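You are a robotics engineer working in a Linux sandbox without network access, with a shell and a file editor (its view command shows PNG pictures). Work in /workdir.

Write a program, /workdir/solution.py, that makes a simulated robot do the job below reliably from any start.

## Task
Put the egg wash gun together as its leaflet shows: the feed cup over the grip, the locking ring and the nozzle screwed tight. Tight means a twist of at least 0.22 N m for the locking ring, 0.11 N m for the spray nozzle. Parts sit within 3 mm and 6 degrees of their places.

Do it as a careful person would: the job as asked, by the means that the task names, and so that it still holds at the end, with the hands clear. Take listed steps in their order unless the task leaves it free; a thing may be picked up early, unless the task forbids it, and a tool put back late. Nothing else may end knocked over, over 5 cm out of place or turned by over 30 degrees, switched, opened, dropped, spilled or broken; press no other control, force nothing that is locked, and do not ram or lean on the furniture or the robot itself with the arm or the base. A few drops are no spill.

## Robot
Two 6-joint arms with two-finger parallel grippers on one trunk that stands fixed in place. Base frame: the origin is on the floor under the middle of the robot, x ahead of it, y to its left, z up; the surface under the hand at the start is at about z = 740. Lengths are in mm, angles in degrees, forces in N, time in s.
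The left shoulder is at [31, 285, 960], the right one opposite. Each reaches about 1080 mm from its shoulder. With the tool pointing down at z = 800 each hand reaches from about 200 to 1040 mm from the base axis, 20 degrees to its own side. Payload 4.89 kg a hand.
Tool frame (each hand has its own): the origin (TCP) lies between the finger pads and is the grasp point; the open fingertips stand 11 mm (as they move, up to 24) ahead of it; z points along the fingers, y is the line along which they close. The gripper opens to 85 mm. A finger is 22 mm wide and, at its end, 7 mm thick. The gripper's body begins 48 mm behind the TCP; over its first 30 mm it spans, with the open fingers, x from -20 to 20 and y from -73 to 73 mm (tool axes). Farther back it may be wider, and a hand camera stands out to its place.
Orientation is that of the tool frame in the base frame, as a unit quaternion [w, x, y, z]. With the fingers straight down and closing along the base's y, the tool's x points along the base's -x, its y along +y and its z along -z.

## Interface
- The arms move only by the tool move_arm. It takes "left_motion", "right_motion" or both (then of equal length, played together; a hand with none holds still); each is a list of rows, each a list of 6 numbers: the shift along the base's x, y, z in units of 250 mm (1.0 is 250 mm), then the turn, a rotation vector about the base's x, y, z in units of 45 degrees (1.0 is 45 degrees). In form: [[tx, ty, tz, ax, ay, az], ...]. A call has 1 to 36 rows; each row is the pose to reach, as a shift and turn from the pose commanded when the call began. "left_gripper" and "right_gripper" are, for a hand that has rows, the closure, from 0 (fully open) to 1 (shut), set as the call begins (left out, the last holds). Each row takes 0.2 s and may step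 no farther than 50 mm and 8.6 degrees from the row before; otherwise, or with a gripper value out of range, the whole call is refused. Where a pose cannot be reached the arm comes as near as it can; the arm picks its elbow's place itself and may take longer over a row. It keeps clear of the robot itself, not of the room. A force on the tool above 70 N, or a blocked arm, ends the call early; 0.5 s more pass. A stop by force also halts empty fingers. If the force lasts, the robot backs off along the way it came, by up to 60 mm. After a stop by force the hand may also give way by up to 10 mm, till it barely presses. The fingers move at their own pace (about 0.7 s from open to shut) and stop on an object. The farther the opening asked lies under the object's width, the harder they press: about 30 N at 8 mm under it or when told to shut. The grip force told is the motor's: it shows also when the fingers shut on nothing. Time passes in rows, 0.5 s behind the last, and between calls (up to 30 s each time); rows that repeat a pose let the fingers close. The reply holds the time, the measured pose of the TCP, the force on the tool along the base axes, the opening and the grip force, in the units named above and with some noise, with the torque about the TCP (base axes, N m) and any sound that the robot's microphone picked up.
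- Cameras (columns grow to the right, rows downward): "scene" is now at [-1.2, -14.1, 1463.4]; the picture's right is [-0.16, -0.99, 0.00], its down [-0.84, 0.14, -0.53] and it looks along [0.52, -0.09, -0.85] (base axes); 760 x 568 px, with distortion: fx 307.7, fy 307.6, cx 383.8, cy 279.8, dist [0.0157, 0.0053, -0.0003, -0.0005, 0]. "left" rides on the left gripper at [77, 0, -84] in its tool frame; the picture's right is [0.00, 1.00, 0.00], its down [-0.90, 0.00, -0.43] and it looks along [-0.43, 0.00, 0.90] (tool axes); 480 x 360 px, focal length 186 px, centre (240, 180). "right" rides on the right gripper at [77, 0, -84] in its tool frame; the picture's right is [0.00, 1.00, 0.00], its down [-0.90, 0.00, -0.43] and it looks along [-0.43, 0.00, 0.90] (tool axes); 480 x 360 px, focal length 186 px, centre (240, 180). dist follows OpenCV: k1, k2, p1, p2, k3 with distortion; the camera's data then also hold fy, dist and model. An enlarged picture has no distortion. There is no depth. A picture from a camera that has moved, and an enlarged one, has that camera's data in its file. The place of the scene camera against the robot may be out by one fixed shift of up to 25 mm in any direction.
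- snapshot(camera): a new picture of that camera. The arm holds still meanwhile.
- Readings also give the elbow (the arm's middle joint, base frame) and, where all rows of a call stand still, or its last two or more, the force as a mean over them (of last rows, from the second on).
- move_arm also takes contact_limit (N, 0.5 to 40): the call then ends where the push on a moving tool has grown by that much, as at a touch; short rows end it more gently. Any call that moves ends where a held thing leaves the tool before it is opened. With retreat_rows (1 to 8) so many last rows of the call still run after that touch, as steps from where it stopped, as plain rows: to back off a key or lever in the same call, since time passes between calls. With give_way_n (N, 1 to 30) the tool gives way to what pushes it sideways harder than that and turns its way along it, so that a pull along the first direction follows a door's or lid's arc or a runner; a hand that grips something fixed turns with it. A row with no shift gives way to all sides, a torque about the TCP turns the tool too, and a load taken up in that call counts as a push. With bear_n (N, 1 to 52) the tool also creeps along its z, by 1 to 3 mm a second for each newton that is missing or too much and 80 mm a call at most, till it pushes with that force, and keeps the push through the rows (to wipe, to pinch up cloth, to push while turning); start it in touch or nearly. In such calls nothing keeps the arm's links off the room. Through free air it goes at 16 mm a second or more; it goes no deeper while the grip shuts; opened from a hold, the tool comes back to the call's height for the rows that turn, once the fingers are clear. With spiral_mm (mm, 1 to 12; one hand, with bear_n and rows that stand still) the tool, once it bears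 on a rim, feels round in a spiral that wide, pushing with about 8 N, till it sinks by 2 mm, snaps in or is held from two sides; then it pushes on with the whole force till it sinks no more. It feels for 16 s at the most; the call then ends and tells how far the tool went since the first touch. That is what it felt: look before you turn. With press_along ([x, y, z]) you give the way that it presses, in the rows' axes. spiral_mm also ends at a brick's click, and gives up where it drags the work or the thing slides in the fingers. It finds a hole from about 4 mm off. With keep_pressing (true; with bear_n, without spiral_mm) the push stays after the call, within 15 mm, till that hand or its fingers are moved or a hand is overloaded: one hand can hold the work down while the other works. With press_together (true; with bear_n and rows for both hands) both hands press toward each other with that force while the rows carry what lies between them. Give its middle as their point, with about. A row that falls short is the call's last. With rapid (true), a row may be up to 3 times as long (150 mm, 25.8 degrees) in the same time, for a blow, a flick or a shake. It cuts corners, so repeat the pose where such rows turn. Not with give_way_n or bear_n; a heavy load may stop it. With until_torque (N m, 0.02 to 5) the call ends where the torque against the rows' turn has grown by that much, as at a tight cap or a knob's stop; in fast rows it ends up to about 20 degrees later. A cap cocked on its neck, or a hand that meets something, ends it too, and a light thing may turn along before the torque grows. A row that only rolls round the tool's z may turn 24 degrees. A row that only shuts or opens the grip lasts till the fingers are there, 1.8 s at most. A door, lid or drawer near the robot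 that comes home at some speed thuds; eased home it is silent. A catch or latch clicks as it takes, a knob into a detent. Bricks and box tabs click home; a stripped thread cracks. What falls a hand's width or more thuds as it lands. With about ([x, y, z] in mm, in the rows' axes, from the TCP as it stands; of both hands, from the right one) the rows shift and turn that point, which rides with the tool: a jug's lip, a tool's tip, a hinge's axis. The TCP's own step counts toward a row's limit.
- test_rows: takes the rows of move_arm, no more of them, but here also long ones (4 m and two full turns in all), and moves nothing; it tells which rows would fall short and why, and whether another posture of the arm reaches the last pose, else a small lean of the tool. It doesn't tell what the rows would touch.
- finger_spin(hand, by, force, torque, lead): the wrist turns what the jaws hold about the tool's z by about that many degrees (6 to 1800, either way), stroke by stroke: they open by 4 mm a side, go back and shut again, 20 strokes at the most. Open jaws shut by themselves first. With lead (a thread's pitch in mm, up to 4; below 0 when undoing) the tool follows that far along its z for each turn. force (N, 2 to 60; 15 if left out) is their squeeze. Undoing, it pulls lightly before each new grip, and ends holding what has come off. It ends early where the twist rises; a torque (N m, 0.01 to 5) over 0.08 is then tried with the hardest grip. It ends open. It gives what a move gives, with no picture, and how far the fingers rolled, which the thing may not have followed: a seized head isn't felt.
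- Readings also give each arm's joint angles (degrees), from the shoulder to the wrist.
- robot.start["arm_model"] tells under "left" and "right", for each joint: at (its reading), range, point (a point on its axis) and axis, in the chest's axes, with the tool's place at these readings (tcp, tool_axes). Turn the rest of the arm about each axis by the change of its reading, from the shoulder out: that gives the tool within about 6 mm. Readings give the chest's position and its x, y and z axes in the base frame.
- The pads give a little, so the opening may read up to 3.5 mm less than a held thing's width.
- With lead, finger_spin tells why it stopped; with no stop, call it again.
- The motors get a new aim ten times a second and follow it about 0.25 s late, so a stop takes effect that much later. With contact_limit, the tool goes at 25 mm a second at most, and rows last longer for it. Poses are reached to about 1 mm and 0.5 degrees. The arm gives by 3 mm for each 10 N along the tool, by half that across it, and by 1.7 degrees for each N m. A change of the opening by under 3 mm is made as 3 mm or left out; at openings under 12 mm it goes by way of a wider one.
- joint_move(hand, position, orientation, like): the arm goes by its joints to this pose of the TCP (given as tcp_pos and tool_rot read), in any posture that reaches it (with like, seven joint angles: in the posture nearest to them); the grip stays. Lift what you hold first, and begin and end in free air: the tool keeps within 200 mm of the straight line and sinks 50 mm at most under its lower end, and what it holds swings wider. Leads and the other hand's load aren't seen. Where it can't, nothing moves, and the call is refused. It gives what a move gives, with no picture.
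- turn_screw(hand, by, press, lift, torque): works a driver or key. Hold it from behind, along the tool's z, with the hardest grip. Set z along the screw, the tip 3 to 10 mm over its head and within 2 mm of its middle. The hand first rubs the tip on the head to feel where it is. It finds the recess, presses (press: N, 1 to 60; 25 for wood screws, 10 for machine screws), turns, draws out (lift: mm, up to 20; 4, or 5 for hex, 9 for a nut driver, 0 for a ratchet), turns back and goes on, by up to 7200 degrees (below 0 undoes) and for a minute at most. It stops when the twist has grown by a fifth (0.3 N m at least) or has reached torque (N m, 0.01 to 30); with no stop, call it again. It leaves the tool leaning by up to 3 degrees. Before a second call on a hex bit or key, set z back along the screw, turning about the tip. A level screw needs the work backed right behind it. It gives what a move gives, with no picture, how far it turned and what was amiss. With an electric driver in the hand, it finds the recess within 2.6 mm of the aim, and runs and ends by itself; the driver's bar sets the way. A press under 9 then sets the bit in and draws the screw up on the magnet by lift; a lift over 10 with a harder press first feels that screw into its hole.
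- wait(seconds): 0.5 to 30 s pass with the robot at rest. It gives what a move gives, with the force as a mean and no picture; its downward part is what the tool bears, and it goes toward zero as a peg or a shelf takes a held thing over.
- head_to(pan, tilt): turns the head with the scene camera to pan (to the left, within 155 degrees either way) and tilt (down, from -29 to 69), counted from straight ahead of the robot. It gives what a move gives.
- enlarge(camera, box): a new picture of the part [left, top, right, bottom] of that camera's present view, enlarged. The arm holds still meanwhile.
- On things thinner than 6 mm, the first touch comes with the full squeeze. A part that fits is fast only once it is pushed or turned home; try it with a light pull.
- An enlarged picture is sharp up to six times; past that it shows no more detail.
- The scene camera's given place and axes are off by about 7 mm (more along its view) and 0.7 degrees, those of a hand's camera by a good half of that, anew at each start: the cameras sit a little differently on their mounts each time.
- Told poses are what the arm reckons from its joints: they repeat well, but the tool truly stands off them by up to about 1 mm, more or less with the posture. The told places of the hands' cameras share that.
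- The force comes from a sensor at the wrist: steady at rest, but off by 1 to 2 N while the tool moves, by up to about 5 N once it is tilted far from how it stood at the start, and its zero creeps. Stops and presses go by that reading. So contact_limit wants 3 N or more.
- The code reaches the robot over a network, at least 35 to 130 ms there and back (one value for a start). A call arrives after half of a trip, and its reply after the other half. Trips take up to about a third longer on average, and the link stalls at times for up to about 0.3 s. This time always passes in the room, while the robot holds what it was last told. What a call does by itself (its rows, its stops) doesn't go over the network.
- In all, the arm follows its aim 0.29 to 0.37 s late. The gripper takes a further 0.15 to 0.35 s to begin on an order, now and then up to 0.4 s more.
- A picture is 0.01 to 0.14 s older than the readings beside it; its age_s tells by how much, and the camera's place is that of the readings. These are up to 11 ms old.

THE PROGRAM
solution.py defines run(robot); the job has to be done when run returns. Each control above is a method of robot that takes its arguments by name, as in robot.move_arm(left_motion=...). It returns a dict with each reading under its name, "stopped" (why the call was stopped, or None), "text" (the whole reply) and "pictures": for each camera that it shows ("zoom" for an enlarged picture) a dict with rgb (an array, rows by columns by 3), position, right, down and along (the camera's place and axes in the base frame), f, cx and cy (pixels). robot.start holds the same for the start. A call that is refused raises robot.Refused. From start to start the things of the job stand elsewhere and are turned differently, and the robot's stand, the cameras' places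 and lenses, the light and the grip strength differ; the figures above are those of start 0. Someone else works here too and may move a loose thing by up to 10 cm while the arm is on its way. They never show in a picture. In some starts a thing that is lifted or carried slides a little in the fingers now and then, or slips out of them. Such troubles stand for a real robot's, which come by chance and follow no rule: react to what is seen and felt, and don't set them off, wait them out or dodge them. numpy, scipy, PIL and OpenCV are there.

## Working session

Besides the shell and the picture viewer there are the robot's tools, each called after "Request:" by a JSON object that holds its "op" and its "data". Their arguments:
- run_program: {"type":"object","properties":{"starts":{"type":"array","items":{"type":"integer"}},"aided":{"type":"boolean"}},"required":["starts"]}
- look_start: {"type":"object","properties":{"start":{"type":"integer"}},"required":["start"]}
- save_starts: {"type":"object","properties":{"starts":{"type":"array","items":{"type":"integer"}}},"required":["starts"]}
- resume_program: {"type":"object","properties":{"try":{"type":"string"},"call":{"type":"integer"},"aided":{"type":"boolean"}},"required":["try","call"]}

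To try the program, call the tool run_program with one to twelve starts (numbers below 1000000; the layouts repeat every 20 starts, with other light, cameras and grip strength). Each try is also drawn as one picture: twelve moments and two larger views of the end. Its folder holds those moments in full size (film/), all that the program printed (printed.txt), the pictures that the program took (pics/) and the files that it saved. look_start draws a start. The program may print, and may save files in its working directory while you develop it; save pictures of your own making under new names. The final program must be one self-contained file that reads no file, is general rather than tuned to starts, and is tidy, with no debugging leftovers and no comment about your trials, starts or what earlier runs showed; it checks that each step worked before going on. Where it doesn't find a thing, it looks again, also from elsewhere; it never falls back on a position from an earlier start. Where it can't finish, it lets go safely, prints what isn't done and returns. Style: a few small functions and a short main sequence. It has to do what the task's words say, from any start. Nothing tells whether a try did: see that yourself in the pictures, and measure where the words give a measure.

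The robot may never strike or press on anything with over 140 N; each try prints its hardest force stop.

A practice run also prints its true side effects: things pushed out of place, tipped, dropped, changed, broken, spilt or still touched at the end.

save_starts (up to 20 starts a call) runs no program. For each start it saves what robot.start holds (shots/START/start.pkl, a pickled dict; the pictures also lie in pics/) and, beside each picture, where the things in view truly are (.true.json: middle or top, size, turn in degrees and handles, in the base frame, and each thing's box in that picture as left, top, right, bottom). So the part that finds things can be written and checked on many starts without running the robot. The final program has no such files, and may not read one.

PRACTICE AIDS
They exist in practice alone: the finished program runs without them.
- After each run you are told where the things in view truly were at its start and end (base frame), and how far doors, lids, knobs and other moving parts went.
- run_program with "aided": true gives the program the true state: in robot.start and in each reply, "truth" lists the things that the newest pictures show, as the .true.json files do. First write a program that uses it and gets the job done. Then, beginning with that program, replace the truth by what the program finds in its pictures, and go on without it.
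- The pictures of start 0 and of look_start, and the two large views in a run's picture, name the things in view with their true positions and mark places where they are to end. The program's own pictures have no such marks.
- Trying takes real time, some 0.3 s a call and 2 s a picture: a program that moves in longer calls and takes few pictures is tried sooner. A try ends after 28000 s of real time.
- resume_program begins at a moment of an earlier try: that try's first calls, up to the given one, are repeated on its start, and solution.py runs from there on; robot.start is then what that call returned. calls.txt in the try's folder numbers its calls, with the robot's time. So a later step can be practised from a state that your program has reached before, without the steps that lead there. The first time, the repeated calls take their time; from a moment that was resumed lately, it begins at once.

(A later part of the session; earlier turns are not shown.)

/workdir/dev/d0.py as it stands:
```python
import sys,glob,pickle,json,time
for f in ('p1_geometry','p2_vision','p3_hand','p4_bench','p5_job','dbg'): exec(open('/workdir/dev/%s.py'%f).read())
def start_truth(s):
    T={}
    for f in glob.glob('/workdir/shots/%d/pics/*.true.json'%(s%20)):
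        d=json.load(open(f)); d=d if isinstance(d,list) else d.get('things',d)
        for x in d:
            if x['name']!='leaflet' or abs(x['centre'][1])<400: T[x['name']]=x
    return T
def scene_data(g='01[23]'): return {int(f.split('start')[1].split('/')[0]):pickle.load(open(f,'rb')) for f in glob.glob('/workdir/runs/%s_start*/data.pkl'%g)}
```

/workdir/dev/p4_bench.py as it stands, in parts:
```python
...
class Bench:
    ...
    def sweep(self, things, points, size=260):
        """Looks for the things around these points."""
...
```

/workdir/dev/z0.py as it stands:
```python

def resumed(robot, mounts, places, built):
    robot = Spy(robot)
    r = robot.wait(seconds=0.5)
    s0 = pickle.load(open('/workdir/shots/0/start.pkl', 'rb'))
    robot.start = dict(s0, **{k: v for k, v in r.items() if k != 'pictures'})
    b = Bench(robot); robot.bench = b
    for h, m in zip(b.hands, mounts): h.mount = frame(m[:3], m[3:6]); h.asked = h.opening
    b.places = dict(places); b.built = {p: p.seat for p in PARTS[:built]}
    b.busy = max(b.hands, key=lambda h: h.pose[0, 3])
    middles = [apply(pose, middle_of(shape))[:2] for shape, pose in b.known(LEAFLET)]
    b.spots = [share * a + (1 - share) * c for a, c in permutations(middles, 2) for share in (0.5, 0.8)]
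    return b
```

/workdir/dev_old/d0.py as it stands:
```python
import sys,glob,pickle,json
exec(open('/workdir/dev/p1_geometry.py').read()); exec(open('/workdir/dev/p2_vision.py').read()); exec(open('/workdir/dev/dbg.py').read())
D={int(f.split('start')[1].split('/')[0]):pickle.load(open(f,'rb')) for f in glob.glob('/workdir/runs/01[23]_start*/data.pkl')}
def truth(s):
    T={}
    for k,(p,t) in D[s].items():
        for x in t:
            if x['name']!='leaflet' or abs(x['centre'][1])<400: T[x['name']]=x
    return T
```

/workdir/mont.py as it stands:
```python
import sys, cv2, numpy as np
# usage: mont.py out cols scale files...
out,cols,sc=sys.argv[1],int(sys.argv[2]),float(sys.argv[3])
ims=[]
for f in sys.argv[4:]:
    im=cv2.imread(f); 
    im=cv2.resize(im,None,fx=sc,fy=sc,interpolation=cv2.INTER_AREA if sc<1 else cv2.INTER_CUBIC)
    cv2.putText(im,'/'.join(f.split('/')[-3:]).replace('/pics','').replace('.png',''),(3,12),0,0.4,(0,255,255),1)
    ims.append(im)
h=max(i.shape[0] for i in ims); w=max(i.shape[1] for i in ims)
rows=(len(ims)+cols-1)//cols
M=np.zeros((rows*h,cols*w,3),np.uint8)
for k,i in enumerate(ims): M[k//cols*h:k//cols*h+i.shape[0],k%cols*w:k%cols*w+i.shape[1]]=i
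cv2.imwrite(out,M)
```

```bash
cd /workdir; sed -n 860,1220p solution.py
```

```text
    "flaw",
    "askew",  # whether the part may turn as the fingers close
], defaults=(0, False))
Move = namedtuple("Move", "merit hand grasp goal")


def pinches(place, width, leans):
    """Grasps from above with the fingertips at this place; leaning fingers hold with their lower corner."""
    return [Grasp(place @ pitched(180 + lean) @ at(6 * np.sign(lean), 0, -fingertips(width)), width) for lean in leans]


def grasps(part, pose):
    """The ways to hold a part at this pose so that it can be turned towards upright."""
    if not lies(pose):
        x, z, width = part.hold
        foot = np.eye(4) if tilt_of(pose) < 90 else at(z=top_of(part.shape)) @ pitched(180)
        yaws = {CUP: [0], BARREL: range(30, 360, 60)}.get(part, range(0, 360, 15))
        return [way for yaw in yaws for way in pinches(foot @ at(x, 0, z, yaw), width, (0, 25, -25, 45, -45))]
    (low, high, width), ways = part.waist, []
    for angle in (50, 60, 70, 80, 90):  # between the fingers and the part's axis
        lean, sine, cosine = tilt_of(pose) - angle, np.sin(np.radians(angle)), np.cos(np.radians(angle))
        room = apply(pose, (0, 0, low + 11))[2] - TABLE
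        depth = min(6.5, (room - 11 * abs(np.sin(np.radians(lean)))) / np.cos(np.radians(lean)))
        z = low + 11 * sine + depth * cosine
        first = z - min(depth / max(cosine, 1e-3), 11 / sine)  # from here on the pads cover the axis
        place = inv(pose) @ at(*apply(pose, (0, 0, z)), bearing(pose[:2, 2]))
        tool = place @ pitched(180 + lean) @ at(z=depth - fingertips(width))
        ways += [Grasp(tool @ at(yaw=yaw), width, 2 * (6.5 - depth)) for yaw in (0, 180) if first < high - 4]
    return ways


def plain_grasps(part, pose):
    """The ways to hold a lying part at its middle, from any side."""
    (x, y, z), ways = apply(pose, middle_of(part.shape)), []
    for yaw in range(0, 360, 15) if lies(pose) else ():
        place = inv(pose) @ at(x, y, max(TABLE + 2, z - 8), bearing(pose[:2, 2]) + yaw)
        points = np.abs(apply(inv(place), bulk_of(part.shape)))
        width = 2 * points[points[:, 0] < 11, 1].max()
        ways += [way._replace(flaw=abs(wrap(4 * yaw)) / 15, askew=yaw % 90 > 0)
                 for way in pinches(place, width, (0, 20, -20, 35, -35)) if width < 60]
    return ways


def merit(hand, tool, opening, cloud, close=None):
    """How good a pose is for the hand, or -inf; the points in close may come very near."""
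    if tilt_of(tool) < 88 or not hand.reaches(tool) or not hand.reaches(at(z=100) @ tool):
        return -np.inf
    room = min(25, hand.gap(tool, opening, cloud), np.inf if close is None else 4 + 4 * hand.gap(tool, opening, close))
    ease = hand.side * tool[1, 3] / 100 - abs(hand.roll(tool)) / 30 + tilt_of(tool) / 2 - 2 * hand.mishaps
    return room + ease if room > 3 else -np.inf


def best_moves(bench, part, pose, ways, goals_of):
    """Some moves by these grasps to their goals, the best first."""
    others, around = bench.cloud(part), bench.cloud(part, GUN)
    gun = apply(bench.places[GUN], bulk_of(bench.shape_of(GUN)))
    middle, moves = apply(pose, middle_of(part.shape)), []
    for hand in bench.hands:
        picks = [(merit(hand, pose @ way.tool, way.width + 20, others) - way.flaw
                  + 15 * bench.in_sight(at(z=75) @ pose @ way.tool, middle, part), way) for way in ways]
        enough = len(moves) + 100
        for first, way in sorted(picks, key=lambda pick: -pick[0]):
            if first > -np.inf and len(moves) < enough:
                puts = [(merit(hand, goal @ way.tool, way.width + 14, around, gun), goal) for goal in goals_of(way)]
                moves += [Move(first + second, hand, way, goal) for second, goal in puts if second > -np.inf]
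    return sorted(moves, key=lambda move: -move.merit)


def moves_aside(bench, part, pose, gain):
    """Moves to a free spot of the table, that bring the part's axis by this angle nearer to upright."""
    def goals_of(way):
        poses = [frame(turn=angle * (pose @ way.tool)[:3, 1]) @ pose for angle in {gain, -gain}]
        return [settled(part, at(yaw=yaw) @ turned, spot) for turned in poses for yaw in range(0, 360, 30)
                if abs(tilt_of(pose) - tilt_of(turned) - gain) < 2]

    spot = bench.free_spot(part)
    return best_moves(bench, part, pose, grasps(part, pose) + plain_grasps(part, pose), goals_of)


def moves_on(bench, part, pose):
    """Moves to the gun. A part that is upside down, or whose flats are unsure, is first turned on the table."""
    if tilt_of(pose) > 135:
        return moves_aside(bench, part, pose, 90)
    if lies(pose) and part in (BARREL, RING):
        return moves_aside(bench, part, pose, tilt_of(pose))
    goals = [bench.places[GUN] @ at(z=part.loose, yaw=yaw) for yaw in range(0, 360, part.period)]
    return best_moves(bench, part, pose, grasps(part, pose), lambda way: goals)


def next_move(bench, part):
    """The best move towards the gun, or else one to a place from where there is such a move."""
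    moves = moves_on(bench, part, bench.places[part])
    if moves:
        return moves[0]
    moves = moves_aside(bench, part, bench.places[part], 0)
    if not moves:
        raise Failed(f"no hand can take the {part.name}")
    return next((move for move in moves[:40] if moves_on(bench, part, move.goal)), moves[0])


# ---------------------------------------------------------------- handling

def pick(bench, part, move):
    hand, (tool, width, _, askew), pose = move.hand, move.grasp, bench.places[part]
    bench.busy = hand
    hand.grip(width + 20)
    bench.go(hand, at(z=75) @ pose @ tool)
    view = hand.look(apply(pose, middle_of(part.shape)), size_of(part.shape) + 25)
    score, pose = fit(view, part.shape, pose, 6, 3 * (part.period > 15 or lies(pose)), bench.known(part) + view.hand)
    if score < (THERE if lies(pose) else SEEN):
        raise Failed(f"the {part.name} was no longer there")
    bench.upset.add(part)
    bench.places[part] = pose
    hand.move(at(z=75) @ pose @ tool)
    if hand.feel(pose @ tool) and (hand.pose - pose @ tool)[2, 3] > 2:
        raise Failed(f"the fingers met something on their way to the {part.name}")
    hand.grip((part.hold[2] if askew else width) - (4 if part is SPRING else 9))
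    hand.load, hand.held = part, inv(hand.pose) @ pose
    hand.held[1, 3] = inv(tool)[1, 3]
    try:
        if not (hand.holds() if askew else -2.7 < hand.opening - width < (3.3 if lies(pose) else 1.7)):
            raise Failed(f"the fingers did not close on the {part.name}")
        hand.rise(12, step=4)
        if not askew and check_load(hand) > 4:
            raise Failed(f"the {part.name} did not come up with the fingers")
    except Failed:
        hand.feel(pose @ tool, 2)
        release(hand)
        raise
    del bench.places[part]
    hand.rise(50)


def check_load(hand, around=()):
    """Makes sure that the part is in the fingers, follows it if it has slid, and returns by how much.

    After a touch, the things around it are given: they may hide it, and only its height is measured.
    """
    part, shape = hand.load, hand.load.shape
    view = hand.look(apply(hand.pose @ hand.held, middle_of(shape)), size_of(shape) + 30)
    hidden = [(fingers(hand.opening) + fingers(hand.opening - 2.4), hand.pose), *around]  # the pads' edges don't count
    expected, axes = hand.pose @ hand.held, at(yaw=bearing(hand.pose[:2, 1]) - 90)

    def fitted(shift):
        slack = (0, 0, 2, 0, 0, 0) if around else (2, 1, 2, 0, 3, 0)
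        pose = refine(view, shape, frame(shift) @ expected, slack, hidden, axes)
        return match(view, shape, pose, hidden), pose

    score, pose = fitted((0, 0, 0))
    if score < SEEN:
        slid = best_of(map(fitted, grid(10 + size_of(shape) / 7, 2, [(0, 0, 1)])))
        score, pose = slid if slid[0] > score + 0.15 else (score, pose)
    slide = apply(pose, middle_of(shape)) - apply(expected, middle_of(shape))
    across = norm(np.cross(slide, unit(pose[:3, 3] - view.eye)))  # the depth is the least sure
    seen = score > THERE - 0.05
    if not hand.holds() or not (seen or around):
        raise Failed(f"the {part.name} slipped in the fingers")
    if not seen or across < 1.5 and norm(slide) < 4.5 and norm(turn_of(pose @ inv(expected))) < 2.5:
        return 0
    hand.held = inv(hand.pose) @ pose
    return norm(slide)


def release(hand):
    hand.grip(hand.opening + 15)
    hand.load = None
    hand.rise(70)


def set_down(bench, hand, pose):
    part, tool = hand.load, pose @ inv(hand.held)
    bench.go(hand, at(z=80) @ tool)
    hand.feel(at(z=-2) @ tool, 3)
    bench.places[part] = pose
    release(hand)


def measure_gun(bench, hand, parts):
    """Measures where the gun stands now, with these parts on it."""
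    gun, shape = bench.places[GUN], gun_with(parts if BARREL in parts else {})
    view = hand.look(apply(gun, (10, 0, top_of(shape) - 25)), 120)
    score, gun = fit(view, shape, gun, 8, 18, view.hand)
    if score < bench.least_match(GUN) - 0.05:
        raise Failed("the gun was not seen where it had been")
    bench.places[GUN] = gun
    return view


def insert(bench, hand, yaw):
    """Lowers the hand's load onto the gun at this yaw, and tells whether it has come to its place."""
    part, top = hand.load, top_of(bench.shape_of(GUN))

    def tool(height):
        return bench.places[GUN] @ at(z=height, yaw=yaw) @ inv(hand.held)

    def excess():
        return (hand.pose @ hand.held)[2, 3] - TABLE - part.loose

    def home(touches):
        return excess() < part.leeway and (part is SPRING or bool(touches) and excess() > -4)

    above = tool(top + 35)
    bench.go(hand, hand.rolled(above[:3, 3], roll=hand.roll(above)) @ at(-25, 40))
    measure_gun(bench, hand, bench.built)
    bench.go(hand, tool(top + 35))
    check_load(hand)
    hand.move(tool(top + 35), tool(top + 14))
    hand.move(tool(top + 6))
    for _ in range(3):
        touches = hand.feel(at(z=-6 - excess()) @ hand.pose)
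        if not home(touches):
            check_load(hand, bench.known())
        if touches and excess() > part.leeway:
            hand.wiggle_down(8)
        if home(touches):
            return hand.holds()
    return False


def put_on(bench, move):
    hand, yaw = move.hand, yaw_of(inv(bench.places[GUN]) @ move.goal)
    for offset in (0, 3, -3):
        if insert(bench, hand, yaw + offset):
            release(hand)
            return
        hand.rise(50, step=5)
    raise Failed(f"the {hand.load.name} did not go onto the gun")


def reach_round(bench, part, tool, width):
    """Lowers the open fingers to this pose around a part on the gun."""
    hand = bench.busy
    bench.unsure = {part: part.loose}
    hand.grip(width + 14)
    bench.go(hand, at(z=60) @ tool)
    if hand.feel(tool):
        raise Failed(f"the fingers met something on their way to the {part.name}")


def press_cup_home(bench):
    """Pushes the cup down by its eye, which can jam on the barrel while the bottle is held."""
    hand, gun, eye = bench.busy, bench.places[GUN], EYE[0]
    point = apply(gun, (0, 0, CUP.seat + eye.z0 + 4 + fingertips(2 * eye.r0)))
    tool = min((tool_at(point, yaw_of(gun) + turn) for turn in (0, 180)), key=lambda tool: abs(hand.roll(tool)))
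    reach_round(bench, CUP, tool, 2 * eye.r0)
    hand.grip(2 * eye.r0 - 9)
    hand.wiggle_down(22)
    release(hand)


def sits(bench, part, height):
    """Whether the part is on the gun at this height. If it sits too high, its place is noted."""
    hand, shape = bench.busy, part.shape
    shifts, least = grid(16, 0.5, [(0, 0, 1)]) + (0, 0, 8), SEEN
    if part is SPRING:  # its outline is much like that of the mouth around it
        shifts, least = grid(1.5, 0.5, np.eye(3)), 0.58
    bench.unsure = {part: height}
    for roll in (0, 90, -90):
        over = hand.rolled(apply(bench.places[GUN], (0, 0, height + top_of(shape) + 70)), roll=roll)
        bench.go(hand, over @ at(-25))
        view = measure_gun(bench, hand, {**bench.built, part: height})
        gun = bench.places[GUN]
        hidden = [*view.hand, (BODY, gun), *((other.shape, gun @ at(z=z)) for other, z in bench.built.items())]
        pose = search(view, shape, [gun @ at(z=height)], shifts, 0.8, hidden)
        pose = refine(view, shape, pose, (0.3, 0.3, 2, 0, 0, 2 * (part.period > 15)), hidden)
        seen, excess = match(view, shape, pose, hidden) > least, pose[2, 3] - TABLE - height
        if seen and abs(excess) < (4 if part is SPRING else 2.5):
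            bench.unsure = {}
            bench.places.pop(part, None)
            return True
        if seen and excess > 0:
            bench.places[part] = pose
    return False


def screw(bench, part):
    """Runs the part down its thread until it is tight."""
    def spin(angle, torque):
        reply = bench.robot.finger_spin(hand=hand.name, by=angle, force=25, torque=torque, lead=part.pitch)
        return hand.read(reply)["stopped"]

    hand, (_, z, width) = bench.busy, part.hold
    tool = hand.rolled(apply(bench.places[GUN], (0, 0, part.loose + z + fingertips(width))))
    reach_round(bench, part, tool, width)
    torque = max(part.twist, 0.16)  # well above the sensor's noise
    stopped = spin(900, torque) or spin(900, torque) or spin(360, torque)
    tight = "torque asked for" in str(stopped)
    if tight:
        spin(12, part.twist + 0.13)  # a margin, over a short way only, since the gun may turn along
    hand.rise(70)
    if not (tight and sits(bench, part, part.seat)):
        raise Failed(f"the {part.name} did not come tight")


def let_go(bench):
    """Puts what the hand still holds down on a free spot."""
    hand = bench.busy
    if hand.load and hand.holds():
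        spot = bench.free_spot(hand.load)
        set_down(bench, hand, settled(hand.load, hand.rolled((*spot, TABLE)) @ hand.held, spot))
    hand.load = None
    hand.grip(60)


def recover(bench):
    """After a step that went wrong: lifts the hand, looks for the gun again, and frees the hand."""
    hand = bench.busy
    hand.mishaps += 1
    if hand.pose[2, 3] < HIGH - 60:
        hand.rise(60, step=8)
    if not hand.holds():
        let_go(bench)
    bench.find_gun()
    let_go(bench)


def mount(bench, part, again):
    """Takes the part from where it is and puts it on the gun."""
    height = part.loose if part.twist else part.seat
    if (again or part not in bench.places) and not bench.find(part) and sits(bench, part, height):
        return
    for _ in range(5):
        if part not in bench.places:
            raise Failed(f"the {part.name} was not found")
        bench.unsure = {}
        move = next_move(bench, part)
        pick(bench, part, move)
        if move.goal[2, 3] > TABLE + 60:
            put_on(bench, move)
            break
        set_down(bench, move.hand, move.goal)
        bench.find(part)
    if part is CUP:
        press_cup_home(bench)
    if not sits(bench, part, height):
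        bench.places.pop(part, None)
        raise Failed(f"the {part.name} does not sit on the gun")


def fasten(bench, part):
    """Puts the part on the gun, and screws it tight if it has a thread."""
    attempt(lambda again: mount(bench, part, again), 10, lambda: recover(bench))
    if part.twist:
        attempt(lambda again: screw(bench, part), 3, lambda: recover(bench))
    bench.built[part] = part.seat


def run(robot):
    bench = Bench(robot)
    try:
        bench.survey()
        for part in PARTS:
            fasten(bench, part)
    except Failed as error:
        print(f"Not done ({error}):", ", ".join(part.name for part in PARTS if part not in bench.built))
        with suppress(Failed):
            let_go(bench)
    for hand in bench.hands:
        with suppress(Failed):
            bench.park(hand)
```

```bash
cd /workdir; ls runs/060_start150 runs/060_start150/film; ls runs/060_start150/pics | tail -30; cat runs/060_start150/printed.txt | cut -c1-200 | tail -80
```

```text
runs/060_start150:
calls.txt
film
film.png
k007_confirm.pkl
k009_sweep.pkl
k011_confirm.pkl
k055_sweep.pkl
k057_sweep.pkl
k059_sweep.pkl
k061_sweep.pkl
k063_sweep.pkl
k065_sweep.pkl
k067_sweep.pkl
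k069_sweep.pkl
k072_sweep.pkl
k074_sweep.pkl
k076_sweep.pkl
k078_sweep.pkl
k080_sweep.pkl
k082_sweep.pkl
k084_sweep.pkl
k086_sweep.pkl
k090_confirm.pkl
k092_confirm.pkl
k094_confirm.pkl
k096_confirm.pkl
k100_confirm.pkl
k109_id0.pkl
k109_id1.pkl
k109_id2.pkl
k111_confirm.pkl
k114_hover.pkl
k119_load.pkl
k129_confirm.pkl
k134_sweep.pkl
k136_sweep.pkl
k138_sweep.pkl
k140_sweep.pkl
k142_sweep.pkl
k144_sweep.pkl
k146_sweep.pkl
k148_sweep.pkl
k151_sweep.pkl
k153_sweep.pkl
k155_sweep.pkl
k157_sweep.pkl
k159_sweep.pkl
k161_sweep.pkl
k163_sweep.pkl
k165_sweep.pkl
k172_id0.pkl
k172_id1.pkl
k172_id2.pkl
k180_id0.pkl
k180_id1.pkl
k180_id2.pkl
k190_id0.pkl
k190_id1.pkl
k190_id2.pkl
k197_hover.pkl
k202_load.pkl
k206_gun.pkl
k208_load.pkl
k212_load.pkl
k218_gun.pkl
k218_sits.pkl
k222_hover.pkl
k227_load.pkl
k235_confirm.pkl
k240_sweep.pkl
k242_sweep.pkl
k244_sweep.pkl
k246_sweep.pkl
k248_sweep.pkl
k250_sweep.pkl
k252_sweep.pkl
k254_sweep.pkl
k257_sweep.pkl
k259_sweep.pkl
k261_sweep.pkl
k263_sweep.pkl
k265_sweep.pkl
k267_sweep.pkl
k269_sweep.pkl
k271_sweep.pkl
k281_id0.pkl
k281_id1.pkl
k281_id2.pkl
k290_id0.pkl
k290_id1.pkl
k290_id2.pkl
k301_id0.pkl
k301_id1.pkl
k301_id2.pkl
k314_id0.pkl
k314_id1.pkl
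k314_id2.pkl
k319_hover.pkl
k324_load.pkl
k327_gun.pkl
k329_load.pkl
k336_gun.pkl
k336_sits.pkl
k340_hover.pkl
k345_load.pkl
k348_gun.pkl
k350_load.pkl
k354_load.pkl
k359_gun.pkl
k359_sits.pkl
k363_hover.pkl
k368_load.pkl
k371_gun.pkl
k373_load.pkl
k381_gun.pkl
k381_sits.pkl
k392_gun.pkl
k392_sits.pkl
k399_hover.pkl
k404_load.pkl
k413_confirm.pkl
k418_sweep.pkl
k420_sweep.pkl
k422_sweep.pkl
k424_sweep.pkl
k426_sweep.pkl
k428_sweep.pkl
k430_sweep.pkl
k432_sweep.pkl
k435_sweep.pkl
k437_sweep.pkl
k439_sweep.pkl
k441_sweep.pkl
k443_sweep.pkl
k445_sweep.pkl
k447_sweep.pkl
k449_sweep.pkl
k452_confirm.pkl
k458_hover.pkl
k465_confirm.pkl
k469_confirm.pkl
k475_hover.pkl
k482_confirm.pkl
k486_confirm.pkl
k491_hover.pkl
k496_confirm.pkl
k500_confirm.pkl
k506_hover.pkl
k513_confirm.pkl
k517_confirm.pkl
k522_hover.pkl
k527_confirm.pkl
k531_confirm.pkl
k537_hover.pkl
k544_confirm.pkl
k548_confirm.pkl
k553_hover.pkl
k558_confirm.pkl
k562_confirm.pkl
k568_hover.pkl
k575_confirm.pkl
k579_confirm.pkl
k584_hover.pkl
log.txt
o007_confirm_leaflet.jpg
o011_confirm_gun.jpg
o090_confirm_spring.jpg
o092_confirm_locking_ring.jpg
o094_confirm_pump_barrel.jpg
o096_confirm_piston.jpg
o100_confirm_feed_cup.jpg
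o109_id0.jpg
o109_id1.jpg
o109_id2.jpg
o111_confirm_swirl_valve.jpg
o114_hover.jpg
o119_load.jpg
o129_confirm_gun.jpg
o172_id0.jpg
o172_id1.jpg
o172_id2.jpg
o180_id0.jpg
o180_id1.jpg
o180_id2.jpg
o190_id0.jpg
o190_id1.jpg
o190_id2.jpg
o197_hover.jpg
o202_load.jpg
o206_gun.jpg
o208_load.jpg
o212_load.jpg
o218_gun.jpg
o218_sits.jpg
o222_hover.jpg
o227_load.jpg
o235_confirm_gun.jpg
o281_id0.jpg
o281_id1.jpg
o281_id2.jpg
o290_id0.jpg
o290_id1.jpg
o290_id2.jpg
o301_id0.jpg
o301_id1.jpg
o301_id2.jpg
o314_id0.jpg
o314_id1.jpg
o314_id2.jpg
o319_hover.jpg
o324_load.jpg
o327_gun.jpg
o329_load.jpg
o336_gun.jpg
o336_sits.jpg
o340_hover.jpg
o345_load.jpg
o348_gun.jpg
o350_load.jpg
o354_load.jpg
o359_gun.jpg
o359_sits.jpg
o363_hover.jpg
o368_load.jpg
o371_gun.jpg
o373_load.jpg
o381_gun.jpg
o381_sits.jpg
o392_gun.jpg
o392_sits.jpg
o399_hover.jpg
o404_load.jpg
o413_confirm_gun.jpg
o452_confirm_feed_cup.jpg
o458_hover.jpg
o465_confirm_gun.jpg
o469_confirm_feed_cup.jpg
o475_hover.jpg
o482_confirm_gun.jpg
o486_confirm_feed_cup.jpg
o491_hover.jpg
o496_confirm_gun.jpg
o500_confirm_feed_cup.jpg
o506_hover.jpg
o513_confirm_gun.jpg
o517_confirm_feed_cup.jpg
o522_hover.jpg
o527_confirm_gun.jpg
o531_confirm_feed_cup.jpg
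o537_hover.jpg
o544_confirm_gun.jpg
o548_confirm_feed_cup.jpg
o553_hover.jpg
o558_confirm_gun.jpg
o562_confirm_feed_cup.jpg
o568_hover.jpg
o575_confirm_gun.jpg
o579_confirm_feed_cup.jpg
o584_hover.jpg
pics
printed.txt
solution.py

runs/060_start150/film:
00_0s.png
01_43s.png
02_94s.png
03_138s.png
04_233s.png
05_332s.png
06_537s.png
07_740s.png
08_915s.png
09_1113s.png
10_1372s.png
11_1558s.png
571_zoom.json
571_zoom.png
575_zoom.json
575_zoom.png
581_zoom.json
581_zoom.png
586_zoom.json
586_zoom.png
590_zoom.json
590_zoom.png
596_zoom.json
596_zoom.png
603_zoom.json
603_zoom.png
608_zoom.json
608_zoom.png
613_zoom.json
613_zoom.png
618_zoom.json
618_zoom.png
622_zoom.json
622_zoom.png
628_zoom.json
628_zoom.png
636_zoom.json
636_zoom.png
640_zoom.json
640_zoom.png
645_zoom.json
645_zoom.png
Not done (the feed cup was no longer there): feed cup, swirl valve, spray nozzle
```

```bash
cd /workdir; python3 mont.py m.png 2 0.9 runs/060_start150/o452_confirm_feed_cup.jpg runs/060_start150/o458_hover.jpg runs/060_start150/o100_confirm_feed_cup.jpg runs/060_start150/o399_hover.jpg; grep -n -i "cup" runs/060_start150/log.txt | cut -c1-200 | head -30; cat dev/dbg.py
```

```text
1:#0 todo {'piston': 2, 'spring': 2, 'feed cup': 2}
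33:#96 candidate feed cup 0.70 0.00
34:#100 confirm feed cup 0.63 [ 543.44 -164.64  739.5 ] [  -0.     -0.   -155.96] T:[ 542.84 -163.82  740.  ] [  -0.   -0. -156.] t0
185:#392 pick feed cup 216.35 right tilt 0 roll -168 width 49 put tilt 0 roll -127
186:#399 hover feed cup 0.66 [ 543.35 -164.96  739.5 ] [  -0.     -0.   -155.95] T:[ 542.84 -163.82  740.  ] [  -0.   -0. -156.] t0
188:#404 load feed cup 0.66 49.30 [0.46 0.05 0.02] x0.5 t0.2 exp [ 543.1  -165.29  750.93] [   0.      0.16 -155.95] T:[ 542.84 -164.82  752.  ] [  -0.   -0. -156.] t0
189:#405 INJECT feed cup row 8 of 20
192:#449 candidate feed cup 0.64 0.00
193:#452 confirm feed cup 0.50 [ 558.4  -128.78  739.5 ] [  -0.     -0.   -138.64] T:[ 557.22 -128.09  739.  ] [  -0.   -0. -138.] t90
194:#452 pick feed cup 213.68 left tilt 0 roll -96 width 49 put tilt 0 roll -73
195:#458 hover feed cup 0.42 [ 558.92 -129.32  739.5 ] [  -0.    -0.  -138.7] T:[ 557.22 -128.09  739.  ] [  -0.   -0. -138.] t90
196:#458 FAILED the feed cup was no longer there
198:#469 confirm feed cup 0.50 [ 557.37 -130.43  739.5 ] [  -0.     -0.   -138.78] T:[ 557.22 -128.09  739.  ] [  -0.   -0. -138.] t90
199:#469 pick feed cup 209.36 left tilt 0 roll -96 width 49 put tilt 0 roll -73
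200:#475 hover feed cup 0.42 [ 557.61 -129.28  739.5 ] [  -0.     -0.   -137.64] T:[ 557.22 -128.09  739.  ] [  -0.   -0. -138.] t90
201:#475 FAILED the feed cup was no longer there
203:#486 confirm feed cup 0.49 [ 555.75 -128.98  739.5 ] [  -0.     -0.   -136.26] T:[ 557.22 -128.09  739.  ] [  -0.   -0. -138.] t90
204:#486 pick feed cup 209.30 right tilt 0 roll -150 width 49 put tilt 0 roll -138
205:#491 hover feed cup 0.39 [ 559.38 -130.4   739.5 ] [  -0.    -0.  -138.5] T:[ 557.22 -128.09  739.  ] [  -0.   -0. -138.] t90
206:#491 FAILED the feed cup was no longer there
208:#500 confirm feed cup 0.50 [ 556.4  -129.49  739.5 ] [  -0.     -0.   -137.02] T:[ 557.22 -128.09  739.  ] [  -0.   -0. -138.] t90
209:#500 pick feed cup 205.68 left tilt 0 roll -94 width 49 put tilt 0 roll -73
210:#506 hover feed cup 0.41 [ 557.19 -129.22  739.5 ] [  -0.     -0.   -137.45] T:[ 557.22 -128.09  739.  ] [  -0.   -0. -138.] t90
211:#506 FAILED the feed cup was no longer there
213:#517 confirm feed cup 0.51 [ 555.95 -129.26  739.5 ] [  -0.     -0.   -137.68] T:[ 557.22 -128.09  739.  ] [  -0.   -0. -138.] t90
214:#517 pick feed cup 204.30 right tilt 0 roll -151 width 49 put tilt 0 roll -138
215:#522 hover feed cup 0.42 [ 558.14 -128.75  739.5 ] [  -0.     -0.   -137.44] T:[ 557.22 -128.09  739.  ] [  -0.   -0. -138.] t90
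216:#522 FAILED the feed cup was no longer there
218:#531 confirm feed cup 0.50 [ 556.4  -129.01  739.5 ] [  -0.     -0.   -137.75] T:[ 557.22 -128.09  739.  ] [  -0.   -0. -138.] t90
219:#531 pick feed cup 200.60 left tilt 0 roll -95 width 49 put tilt 0 roll -73


# ---------------------------------------------------------------- DEV ONLY
import pickle, time, os
np.set_printoptions(precision=2, suppress=True, linewidth=200)
def draw(v,shape,T,others=(),sc=1,im=None,col=(255,255,0)):
    if im is None: im=cv2.resize(np.ascontiguousarray(v.rgb[...,::-1]),None,fx=sc,fy=sc,interpolation=cv2.INTER_CUBIC)
    p,_=outline(shape,T,v.eye,max(.6,4/v.scale(T[:3,3])),others)
    for u in (v.pixels(apply(T,p))+.5)*sc-.5:
        if abs(u).max()<1e4: cv2.circle(im,(int(u[0]*8),int(u[1]*8)),5,col,-1,cv2.LINE_AA,3)
    return im
def fmt(T): return '%s %s'%(T[:3,3],turn_of(T))
DROPS=(0,range(7)); SEED=0
TRUTH={}; CALLS=[0]; LOG=[None]; LAST=[None]
def note(*a):
    def f(x):
        if isinstance(x,np.ndarray) and x.shape==(4,4): return fmt(x)
        if isinstance(x,(float,np.floating)): return '%.2f'%x
        if isinstance(x,Thing): return x.name
        return str(x)
    s='#%d '%CALLS[0]+' '.join(map(f,a))
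    if LOG[0]: LOG[0].write(s+'\n'); LOG[0].flush()
    else: print(s)
def shot(tag,v,shape,T,others=()):
    if LOG[0]:
        cv2.imwrite('o%03d_%s.jpg'%(CALLS[0],tag.replace(' ','_')),draw(v,shape,T,others))
NAMES=dict(zip([p.name for p in PARTS]+['gun'],['gun piston','piston spring','pump barrel','locking ring','feed cup','swirl valve','spray nozzle','spray gun body']))
def true_pose(T,name):
    t=T[NAMES.get(name,name)]; x,y,z=t['centre']
    if name=='gun': return at(x,y,TABLE,t['yaw'])@at(-60)
    if name=='leaflet': return at(x,y,TABLE,t['yaw']+90)@at(-96)@pitched(30)
    if 'cup' in name: return at(x,y,t['foot_top_z'][0],t['yaw'])@at(-44.7)
    if t['tilt']==90: return at(x,y,z,t['yaw'])@pitched(90)@at(z=-18)
    return at(x,y,t['foot_top_z'][0],t['yaw'])
def truth(thing):
    n=NAMES.get(thing.name,thing.name)
    return 'T:%s t%s'%(fmt(true_pose(TRUTH,thing.name)),TRUTH[n]['tilt']) if n in TRUTH else ''
class Spy:
    def __init__(s,robot):
        s.r=robot; s.start=robot.start; s.Refused=robot.Refused; s.see(robot.start); LOG[0]=open('log.txt','w')
        s.rng=np.random.default_rng(int(abs(sum(robot.start.get('pictures',{}).get('scene',{'position':[1]})['position'])*100))+SEED)
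        s.todo={}
        for i in s.rng.permutation(DROPS[1])[:DROPS[0]]: s.todo[PARTS[i].name]=int(s.rng.choice([1,1,2,2,2]))
        note('todo',s.todo)
    def see(s,r):
        for t in r.get('truth') or []:
            if t['name']!='leaflet' or abs(t['centre'][1])<400: TRUTH[t['name']]=t
        return r
    def due(s,k):
        b=s.__dict__.get('bench')
        if not b or 'contact_limit' in k or 'bear_n' in k: return False
        h=b.busy; rows=k.get(h.name+'_motion')
        if not h.load or not rows or h.load.name not in s.todo or h.load in b.places or norm(rows[-1][:3])*250<40: return False
        s.todo[h.load.name]-=1
        if s.todo[h.load.name]>0: return False
        del s.todo[h.load.name]; return True
    def drop(s,k):
        h=s.bench.busy; key=h.name+'_motion'; rows=k[key]; m=int(s.rng.integers(min(3,len(rows)-3),min(14,len(rows)-2)))
        note('INJECT',h.load,'row',m,'of',len(rows))
        s.see(s.r.move_arm(**{key:rows[:m]}))
        R=lambda row: Rotation.from_rotvec(np.array(row[3:])*45,degrees=True)
        more=[[*np.subtract(q[:3],rows[m-1][:3]),*(R(q)*R(rows[m-1]).inv()).as_rotvec(True)/45] for q in rows[m:m+5]]
        s.r.move_arm(**{key:np.array(more).tolist(),h.name+'_gripper':max(0,1-(h.opening+6)/85)})
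        r=s.see(s.r.move_arm(**{key:[[0]*6]*2,h.name+'_gripper':1-h.asked/85})); CALLS[0]+=3
        return dict(r,stopped='the held thing left the tool')
    def __getattr__(s,n):
        def f(**k):
            if n=='move_arm' and s.due(k): return s.drop(k)
            r=s.see(getattr(s.r,n)(**k)); CALLS[0]+=1; LAST[0]=r
            extra=[l for l in r['text'].split('\n') if not l.startswith(('left','right','time','chest','head'))]
            if n not in('enlarge','snapshot') and (extra or r['stopped']): note('   ',n,r['stopped'],extra)
            return r
        return f
def keep(tag,thing,v,pose):
    if LOG[0]:
        d=dict(v.__dict__,image=None,hand=[(tuple(map(tuple,s)),p) for s,p in v.hand])
        if isinstance(pose,dict): pose={t.name:p for t,p in pose.items()}
        pickle.dump((tag,thing.name,d,pose,dict(TRUTH)),open('k%03d_%s.pkl'%(CALLS[0],tag),'wb'))
```

View /workdir/m.png

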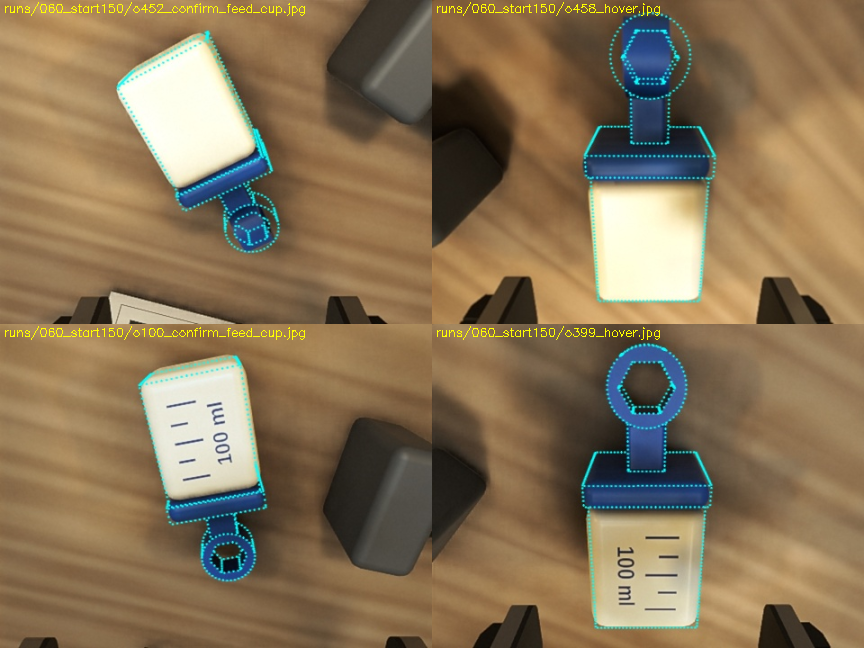

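Request:
{"op": "run_program", "data": {"starts": [158], "aided": false}}

```text
start 158: the program ran to its end; ended at 949 s after 300 calls; force stops 0; side effects: none; picture: runs/061_start158/film.png
truly, at the start (base frame, mm): spray gun body middle [702.0, -62.0, 786.0], turned -54.0 degrees; gun piston middle [556.0, 241.0, 766.0], turned -46.0 degrees; piston spring middle [573.0, 115.0, 750.0], turned 149.0 degrees; pump barrel middle [425.0, 9.0, 776.0], turned -74.0 degrees; feed cup middle [527.0, -85.0, 765.0], turned -73.0 degrees; swirl valve middle [586.0, 203.0, 748.0], turned -44.0 degrees; locking ring middle [648.0, 128.0, 751.0], turned 89.0 degrees; spray nozzle middle [404.0, 151.0, 754.0], turned 9.0 degrees
truly, at the end (base frame, mm): spray gun body middle [712.0, -42.0, 786.0], turned -40.0 degrees; gun piston middle [666.0, -4.0, 832.0], turned -27.0 degrees; piston spring middle [667.0, -4.0, 821.0], turned 156.0 degrees; pump barrel middle [666.0, -4.0, 853.0], turned -40.0 degrees; feed cup middle [700.0, -33.0, 863.0], turned -40.0 degrees; locking ring middle [667.0, -4.0, 830.0], turned 44.0 degrees; spray nozzle middle [666.0, -4.0, 896.0], turned 156.0 degrees
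```

```bash
cd /workdir; cat dev/r0.py; ls runs/060_start150/k4[1-5]*; cat > dev/c0.py <<'E'
import sys,pickle,glob,cv2,numpy as np
fs=sorted(glob.glob('runs/060_start150/k4[1-4]*sweep.pkl'))
ims=[]
for f in fs:
    tag,name,d,pose,T=pickle.load(open(f,'rb'))
    q=np.linalg.inv(d['pose'])@np.array([524,-158,765,1.])
    uv=q[:2]/q[2]*d['f']+d['centre']
    h,w=d['rgb'].shape[:2]
    if 30<uv[0]<w-30 and 30<uv[1]<h-30:
        im=cv2.getRectSubPix(np.ascontiguousarray(d['rgb'][...,::-1]),(200,200),tuple(map(float,uv)))
        ims.append(cv2.resize(im,None,fx=1.5,fy=1.5,interpolation=cv2.INTER_CUBIC))
print(len(ims))
while len(ims)%3: ims.append(ims[0]*0)
cv2.imwrite('m.png',np.vstack([np.hstack(ims[i:i+3]) for i in range(0,len(ims),3)]))
E
python3 dev/c0.py
```

```text
exec(open('/workdir/dev/d0.py').read())
def mk(d):
    v=View.__new__(View); v.__dict__.update(d); v.image=cv2.GaussianBlur(np.sqrt(v.rgb.astype(np.float32) / 255 + 0.02), (0, 0), 0.8); return v
def tile(ims,cols):
    h=max(i.shape[0] for i in ims); w=max(i.shape[1] for i in ims); M=np.zeros((-(-len(ims)//cols)*h,cols*w,3),np.uint8)
    for k,i in enumerate(ims): M[k//cols*h:k//cols*h+i.shape[0],k%cols*w:k%cols*w+i.shape[1]]=i
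    return M
THINGS={t.name:t for t in PARTS+(GUN,LEAFLET)}
def kept(g):
    for f in sorted(glob.glob('/workdir/runs/'+g)):
        tag,name,d,pose,T=pickle.load(open(f,'rb')); v=mk(d); v.hand=[(tuple(Solid(*s) for s in sh),p) for sh,p in v.hand]
        yield f.split('runs/')[1],THINGS[name],v,pose,T
runs/060_start150/k413_confirm.pkl
runs/060_start150/k418_sweep.pkl
runs/060_start150/k420_sweep.pkl
runs/060_start150/k422_sweep.pkl
runs/060_start150/k424_sweep.pkl
runs/060_start150/k426_sweep.pkl
runs/060_start150/k428_sweep.pkl
runs/060_start150/k430_sweep.pkl
runs/060_start150/k432_sweep.pkl
runs/060_start150/k435_sweep.pkl
runs/060_start150/k437_sweep.pkl
runs/060_start150/k439_sweep.pkl
runs/060_start150/k441_sweep.pkl
runs/060_start150/k443_sweep.pkl
runs/060_start150/k445_sweep.pkl
runs/060_start150/k447_sweep.pkl
runs/060_start150/k449_sweep.pkl
runs/060_start150/k452_confirm.pkl
runs/060_start150/k458_hover.pkl
3
```

View /workdir/m.png

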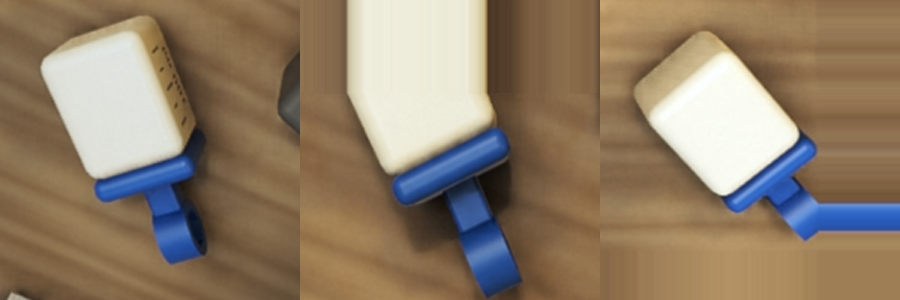

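```bash
cd /workdir; rm -rf dev_old; cp -r dev dev_old; grep -n "tilt" dev/p[1-5]*.py | cut -c1-190; grep -n "# dev" dev/p[1-5]*.py | cut -c1-220; cat res.py
```

```text
dev/p1_geometry.py:75:def tilt_of(pose):
dev/p1_geometry.py:210:    "tilts",  # of its axis, in the ways that it can rest; the usual one first
dev/p1_geometry.py:256:def resting(thing, tilt, point=(0, 0), yaw=0):
dev/p1_geometry.py:257:    return settled(thing, at(yaw=yaw) @ pitched(tilt), point)
dev/p1_geometry.py:260:def rests(thing, tilt):
dev/p1_geometry.py:261:    """All the poses that look different, at this tilt."""
dev/p1_geometry.py:262:    yaws = range(0, 360, 15) if tilt % 180 else range(0, thing.period if thing.period > 15 else 1, 6)
dev/p1_geometry.py:263:    return [resting(thing, tilt, yaw=yaw) for yaw in yaws]
dev/p4_bench.py:27:    poses = [resting(LEAFLET, *LEAFLET.tilts, yaw=yaw) for yaw in range(-60, 70, 4)]
dev/p4_bench.py:60:    def tilts_of(self, thing):
dev/p4_bench.py:61:        return thing.tilts if thing in self.upset else thing.tilts[:1]
dev/p4_bench.py:130:        for pan, tilt in ((0, 48), (15, 42), (-15, 54)):
dev/p4_bench.py:131:            self.robot.head_to(pan=pan, tilt=tilt)
dev/p4_bench.py:184:            candidates += [(score, thing, pose) for thing in things for tilt in self.tilts_of(thing)
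dev/p4_bench.py:185:                           for score, pose in spot(view, tones, thing, rests(thing, tilt))]
dev/p4_bench.py:193:                note("candidate", thing, score, tilt_of(pose))  # dev
dev/p4_bench.py:200:        if self.tilts_of(thing) in ((0,), LEAFLET.tilts):
dev/p4_bench.py:223:            fits += [fitted(views[-1], resting(part, tilt, point, yaw), 18, 30) for tilt in self.tilts_of(part)
dev/p4_bench.py:224:                     for yaw in range(0, 360 if tilt % 180 else part.period, 60)]
dev/p4_bench.py:228:        for v in verdicts: note("  guess %.0f %.0f" % (tilt_of(v[0][1]), bearing(v[0][1][:2, 2])), *[f[0] for f in v])  # dev
dev/p5_job.py:23:        foot = np.eye(4) if tilt_of(pose) < 90 else at(z=top_of(part.shape)) @ pitched(180)
dev/p5_job.py:28:        lean, sine, cosine = tilt_of(pose) - angle, np.sin(np.radians(angle)), np.cos(np.radians(angle))
dev/p5_job.py:53:    if tilt_of(tool) < 88 or not hand.reaches(tool) or not hand.reaches(at(z=100) @ tool):
dev/p5_job.py:56:    ease = hand.side * tool[1, 3] / 100 - abs(hand.roll(tool)) / 30 + tilt_of(tool) / 2 - 2 * hand.mishaps
dev/p5_job.py:81:                if abs(tilt_of(pose) - tilt_of(turned) - gain) < 2]
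dev/p5_job.py:89:    if tilt_of(pose) > 135:
dev/p5_job.py:92:        return moves_aside(bench, part, pose, tilt_of(pose))
dev/p5_job.py:112:    note("pick", part, move.merit, hand.name, "tilt %.0f roll %.0f" % (180 - tilt_of(pose @ tool), hand.roll(pose @ tool)), "width", width, "put tilt %.0f roll %.0f" % (180
dev/p3_hand.py:105:            if norm((self.pose - batch[-1])[:3, 3]) > 3 and not reply["stopped"]: note("   off", self.name, self.pose, batch[-1], "roll", self.roll(batch[-1]), len(batch))  # dev
dev/p3_hand.py:147:        view.tool = self.pose  # dev
dev/p3_hand.py:161:            note("cal", self.name, match(view, MOUTH, pose), pose)  # dev
dev/p3_hand.py:171:        note("mount", best.x, np.abs(best.fun).max())  # dev
dev/p4_bench.py:20:            note("FAILED", error)  # dev
dev/p4_bench.py:29:    note("leaflet", score)  # dev
dev/p4_bench.py:139:        note("scene leaflet", leaflet, truth(LEAFLET), "gun", [(round(g[0], 2), fmt(g[1])) for g in guns])  # dev
dev/p4_bench.py:186:            keep("sweep", things[0], view, self.places)  # dev
dev/p4_bench.py:193:                note("candidate", thing, score, tilt_of(pose))  # dev
dev/p4_bench.py:204:            shot("confirm " + thing.name, view, shape, pose); keep("confirm", thing, view, pose)  # dev
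dev/p4_bench.py:207:        note("confirm", thing, score, pose, truth(thing))  # dev
dev/p4_bench.py:228:        for v in verdicts: note("  guess %.0f %.0f" % (tilt_of(v[0][1]), bearing(v[0][1][:2, 2])), *[f[0] for f in v])  # dev
dev/p4_bench.py:229:        for v in views: keep("id%d" % views.index(v), part, v, pose); shot("id%d" % views.index(v), v, part.shape, pose)  # dev
dev/p5_job.py:112:    note("pick", part, move.merit, hand.name, "tilt %.0f roll %.0f" % (180 - tilt_of(pose @ tool), hand.roll(pose @ tool)), "width", width, "put tilt %.0f roll %.0f" % (180 - tilt_of(move.goal @ tool), 
dev/p5_job.py:118:    note("hover", part, score, pose, truth(part)); shot("hover", view, part.shape, pose); keep("hover", part, view, pose)  # dev
dev/p5_job.py:127:    note("gripped", hand.opening, LAST[0][hand.name + "_grip_force"], (hand.pose - pose @ tool)[:3, 3])  # dev
dev/p5_job.py:165:    note("load", part, score, hand.opening, slide, "x%.1f t%.1f" % (across, turn_of(inv(hand.pose) @ pose @ inv(hand.held))[1]), "exp", expected, truth(part)); shot("load", view, shape, pose, hidden); k
dev/p5_job.py:171:    note("adopted")  # dev
dev/p5_job.py:195:    note("gun", score, gun, truth(GUN)); shot("gun", view, shape, gun, view.hand); keep("gun", GUN, view, gun)  # dev
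dev/p5_job.py:224:        note("down", str(touches)[:40], excess(), truth(part))  # dev
dev/p5_job.py:229:            note("spiral", excess(), LAST[0][hand.name + "_ft_force"], hand.pose @ hand.held, truth(part))  # dev
dev/p5_job.py:263:    note("pressed", hand.opening, (hand.pose - tool)[:3, 3], truth(CUP))  # dev
dev/p5_job.py:283:        note("sits", part, match(view, shape, pose, hidden), excess, pose, truth(part)); shot("sits", view, shape, pose, hidden); keep("sits", part, view, pose)  # dev
dev/p5_job.py:297:        note("spin", reply[hand.name + "_joint angles"][-1])  # dev
dev/p5_job.py:367:    robot = Spy(robot)  # dev
dev/p5_job.py:369:    robot.bench = bench  # dev
dev/p5_job.py:381:    for t in (GUN,) + PARTS: note("end", t, truth(t))  # dev
# usage: res.py rundir call built  -> appends a run() that goes on from that call
import sys,re,ast
d,call,built=sys.argv[1],int(sys.argv[2]),int(sys.argv[3])
nums=lambda s:[float(x) for x in re.findall(r'-?\d+\.?\d*',s)]
mounts=[];places={}
for l in open(f'runs/{d}/log.txt'):
    n=int(l.split()[0][1:])
    if n>call: break
    if ' mount [' in l: mounts.append(nums(l[l.index('['):])[:6])
    m=re.match(r'#\d+ (?:confirm )?([a-z ]+) (0\.\d+) (\[.*?\]) (\[.*?\])',l)
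    if m and (' confirm ' in l or m[1]=='gun') and float(m[2])>0.37: places[m[1]]=(nums(m[3]),nums(m[4]))
src=f'''
def run(robot):
    T={{t.name:t for t in PARTS+(GUN,LEAFLET)}}
    b=resumed(robot,{mounts[-2:]},{{T[k]:frame(*v) for k,v in {places}.items() if T[k] not in PARTS[:{built}]}},{built})
    {sys.argv[4] if len(sys.argv)>4 else "assemble(b)"}
'''
open('solution.py','a').write(open('dev/z0.py').read()+src)
```

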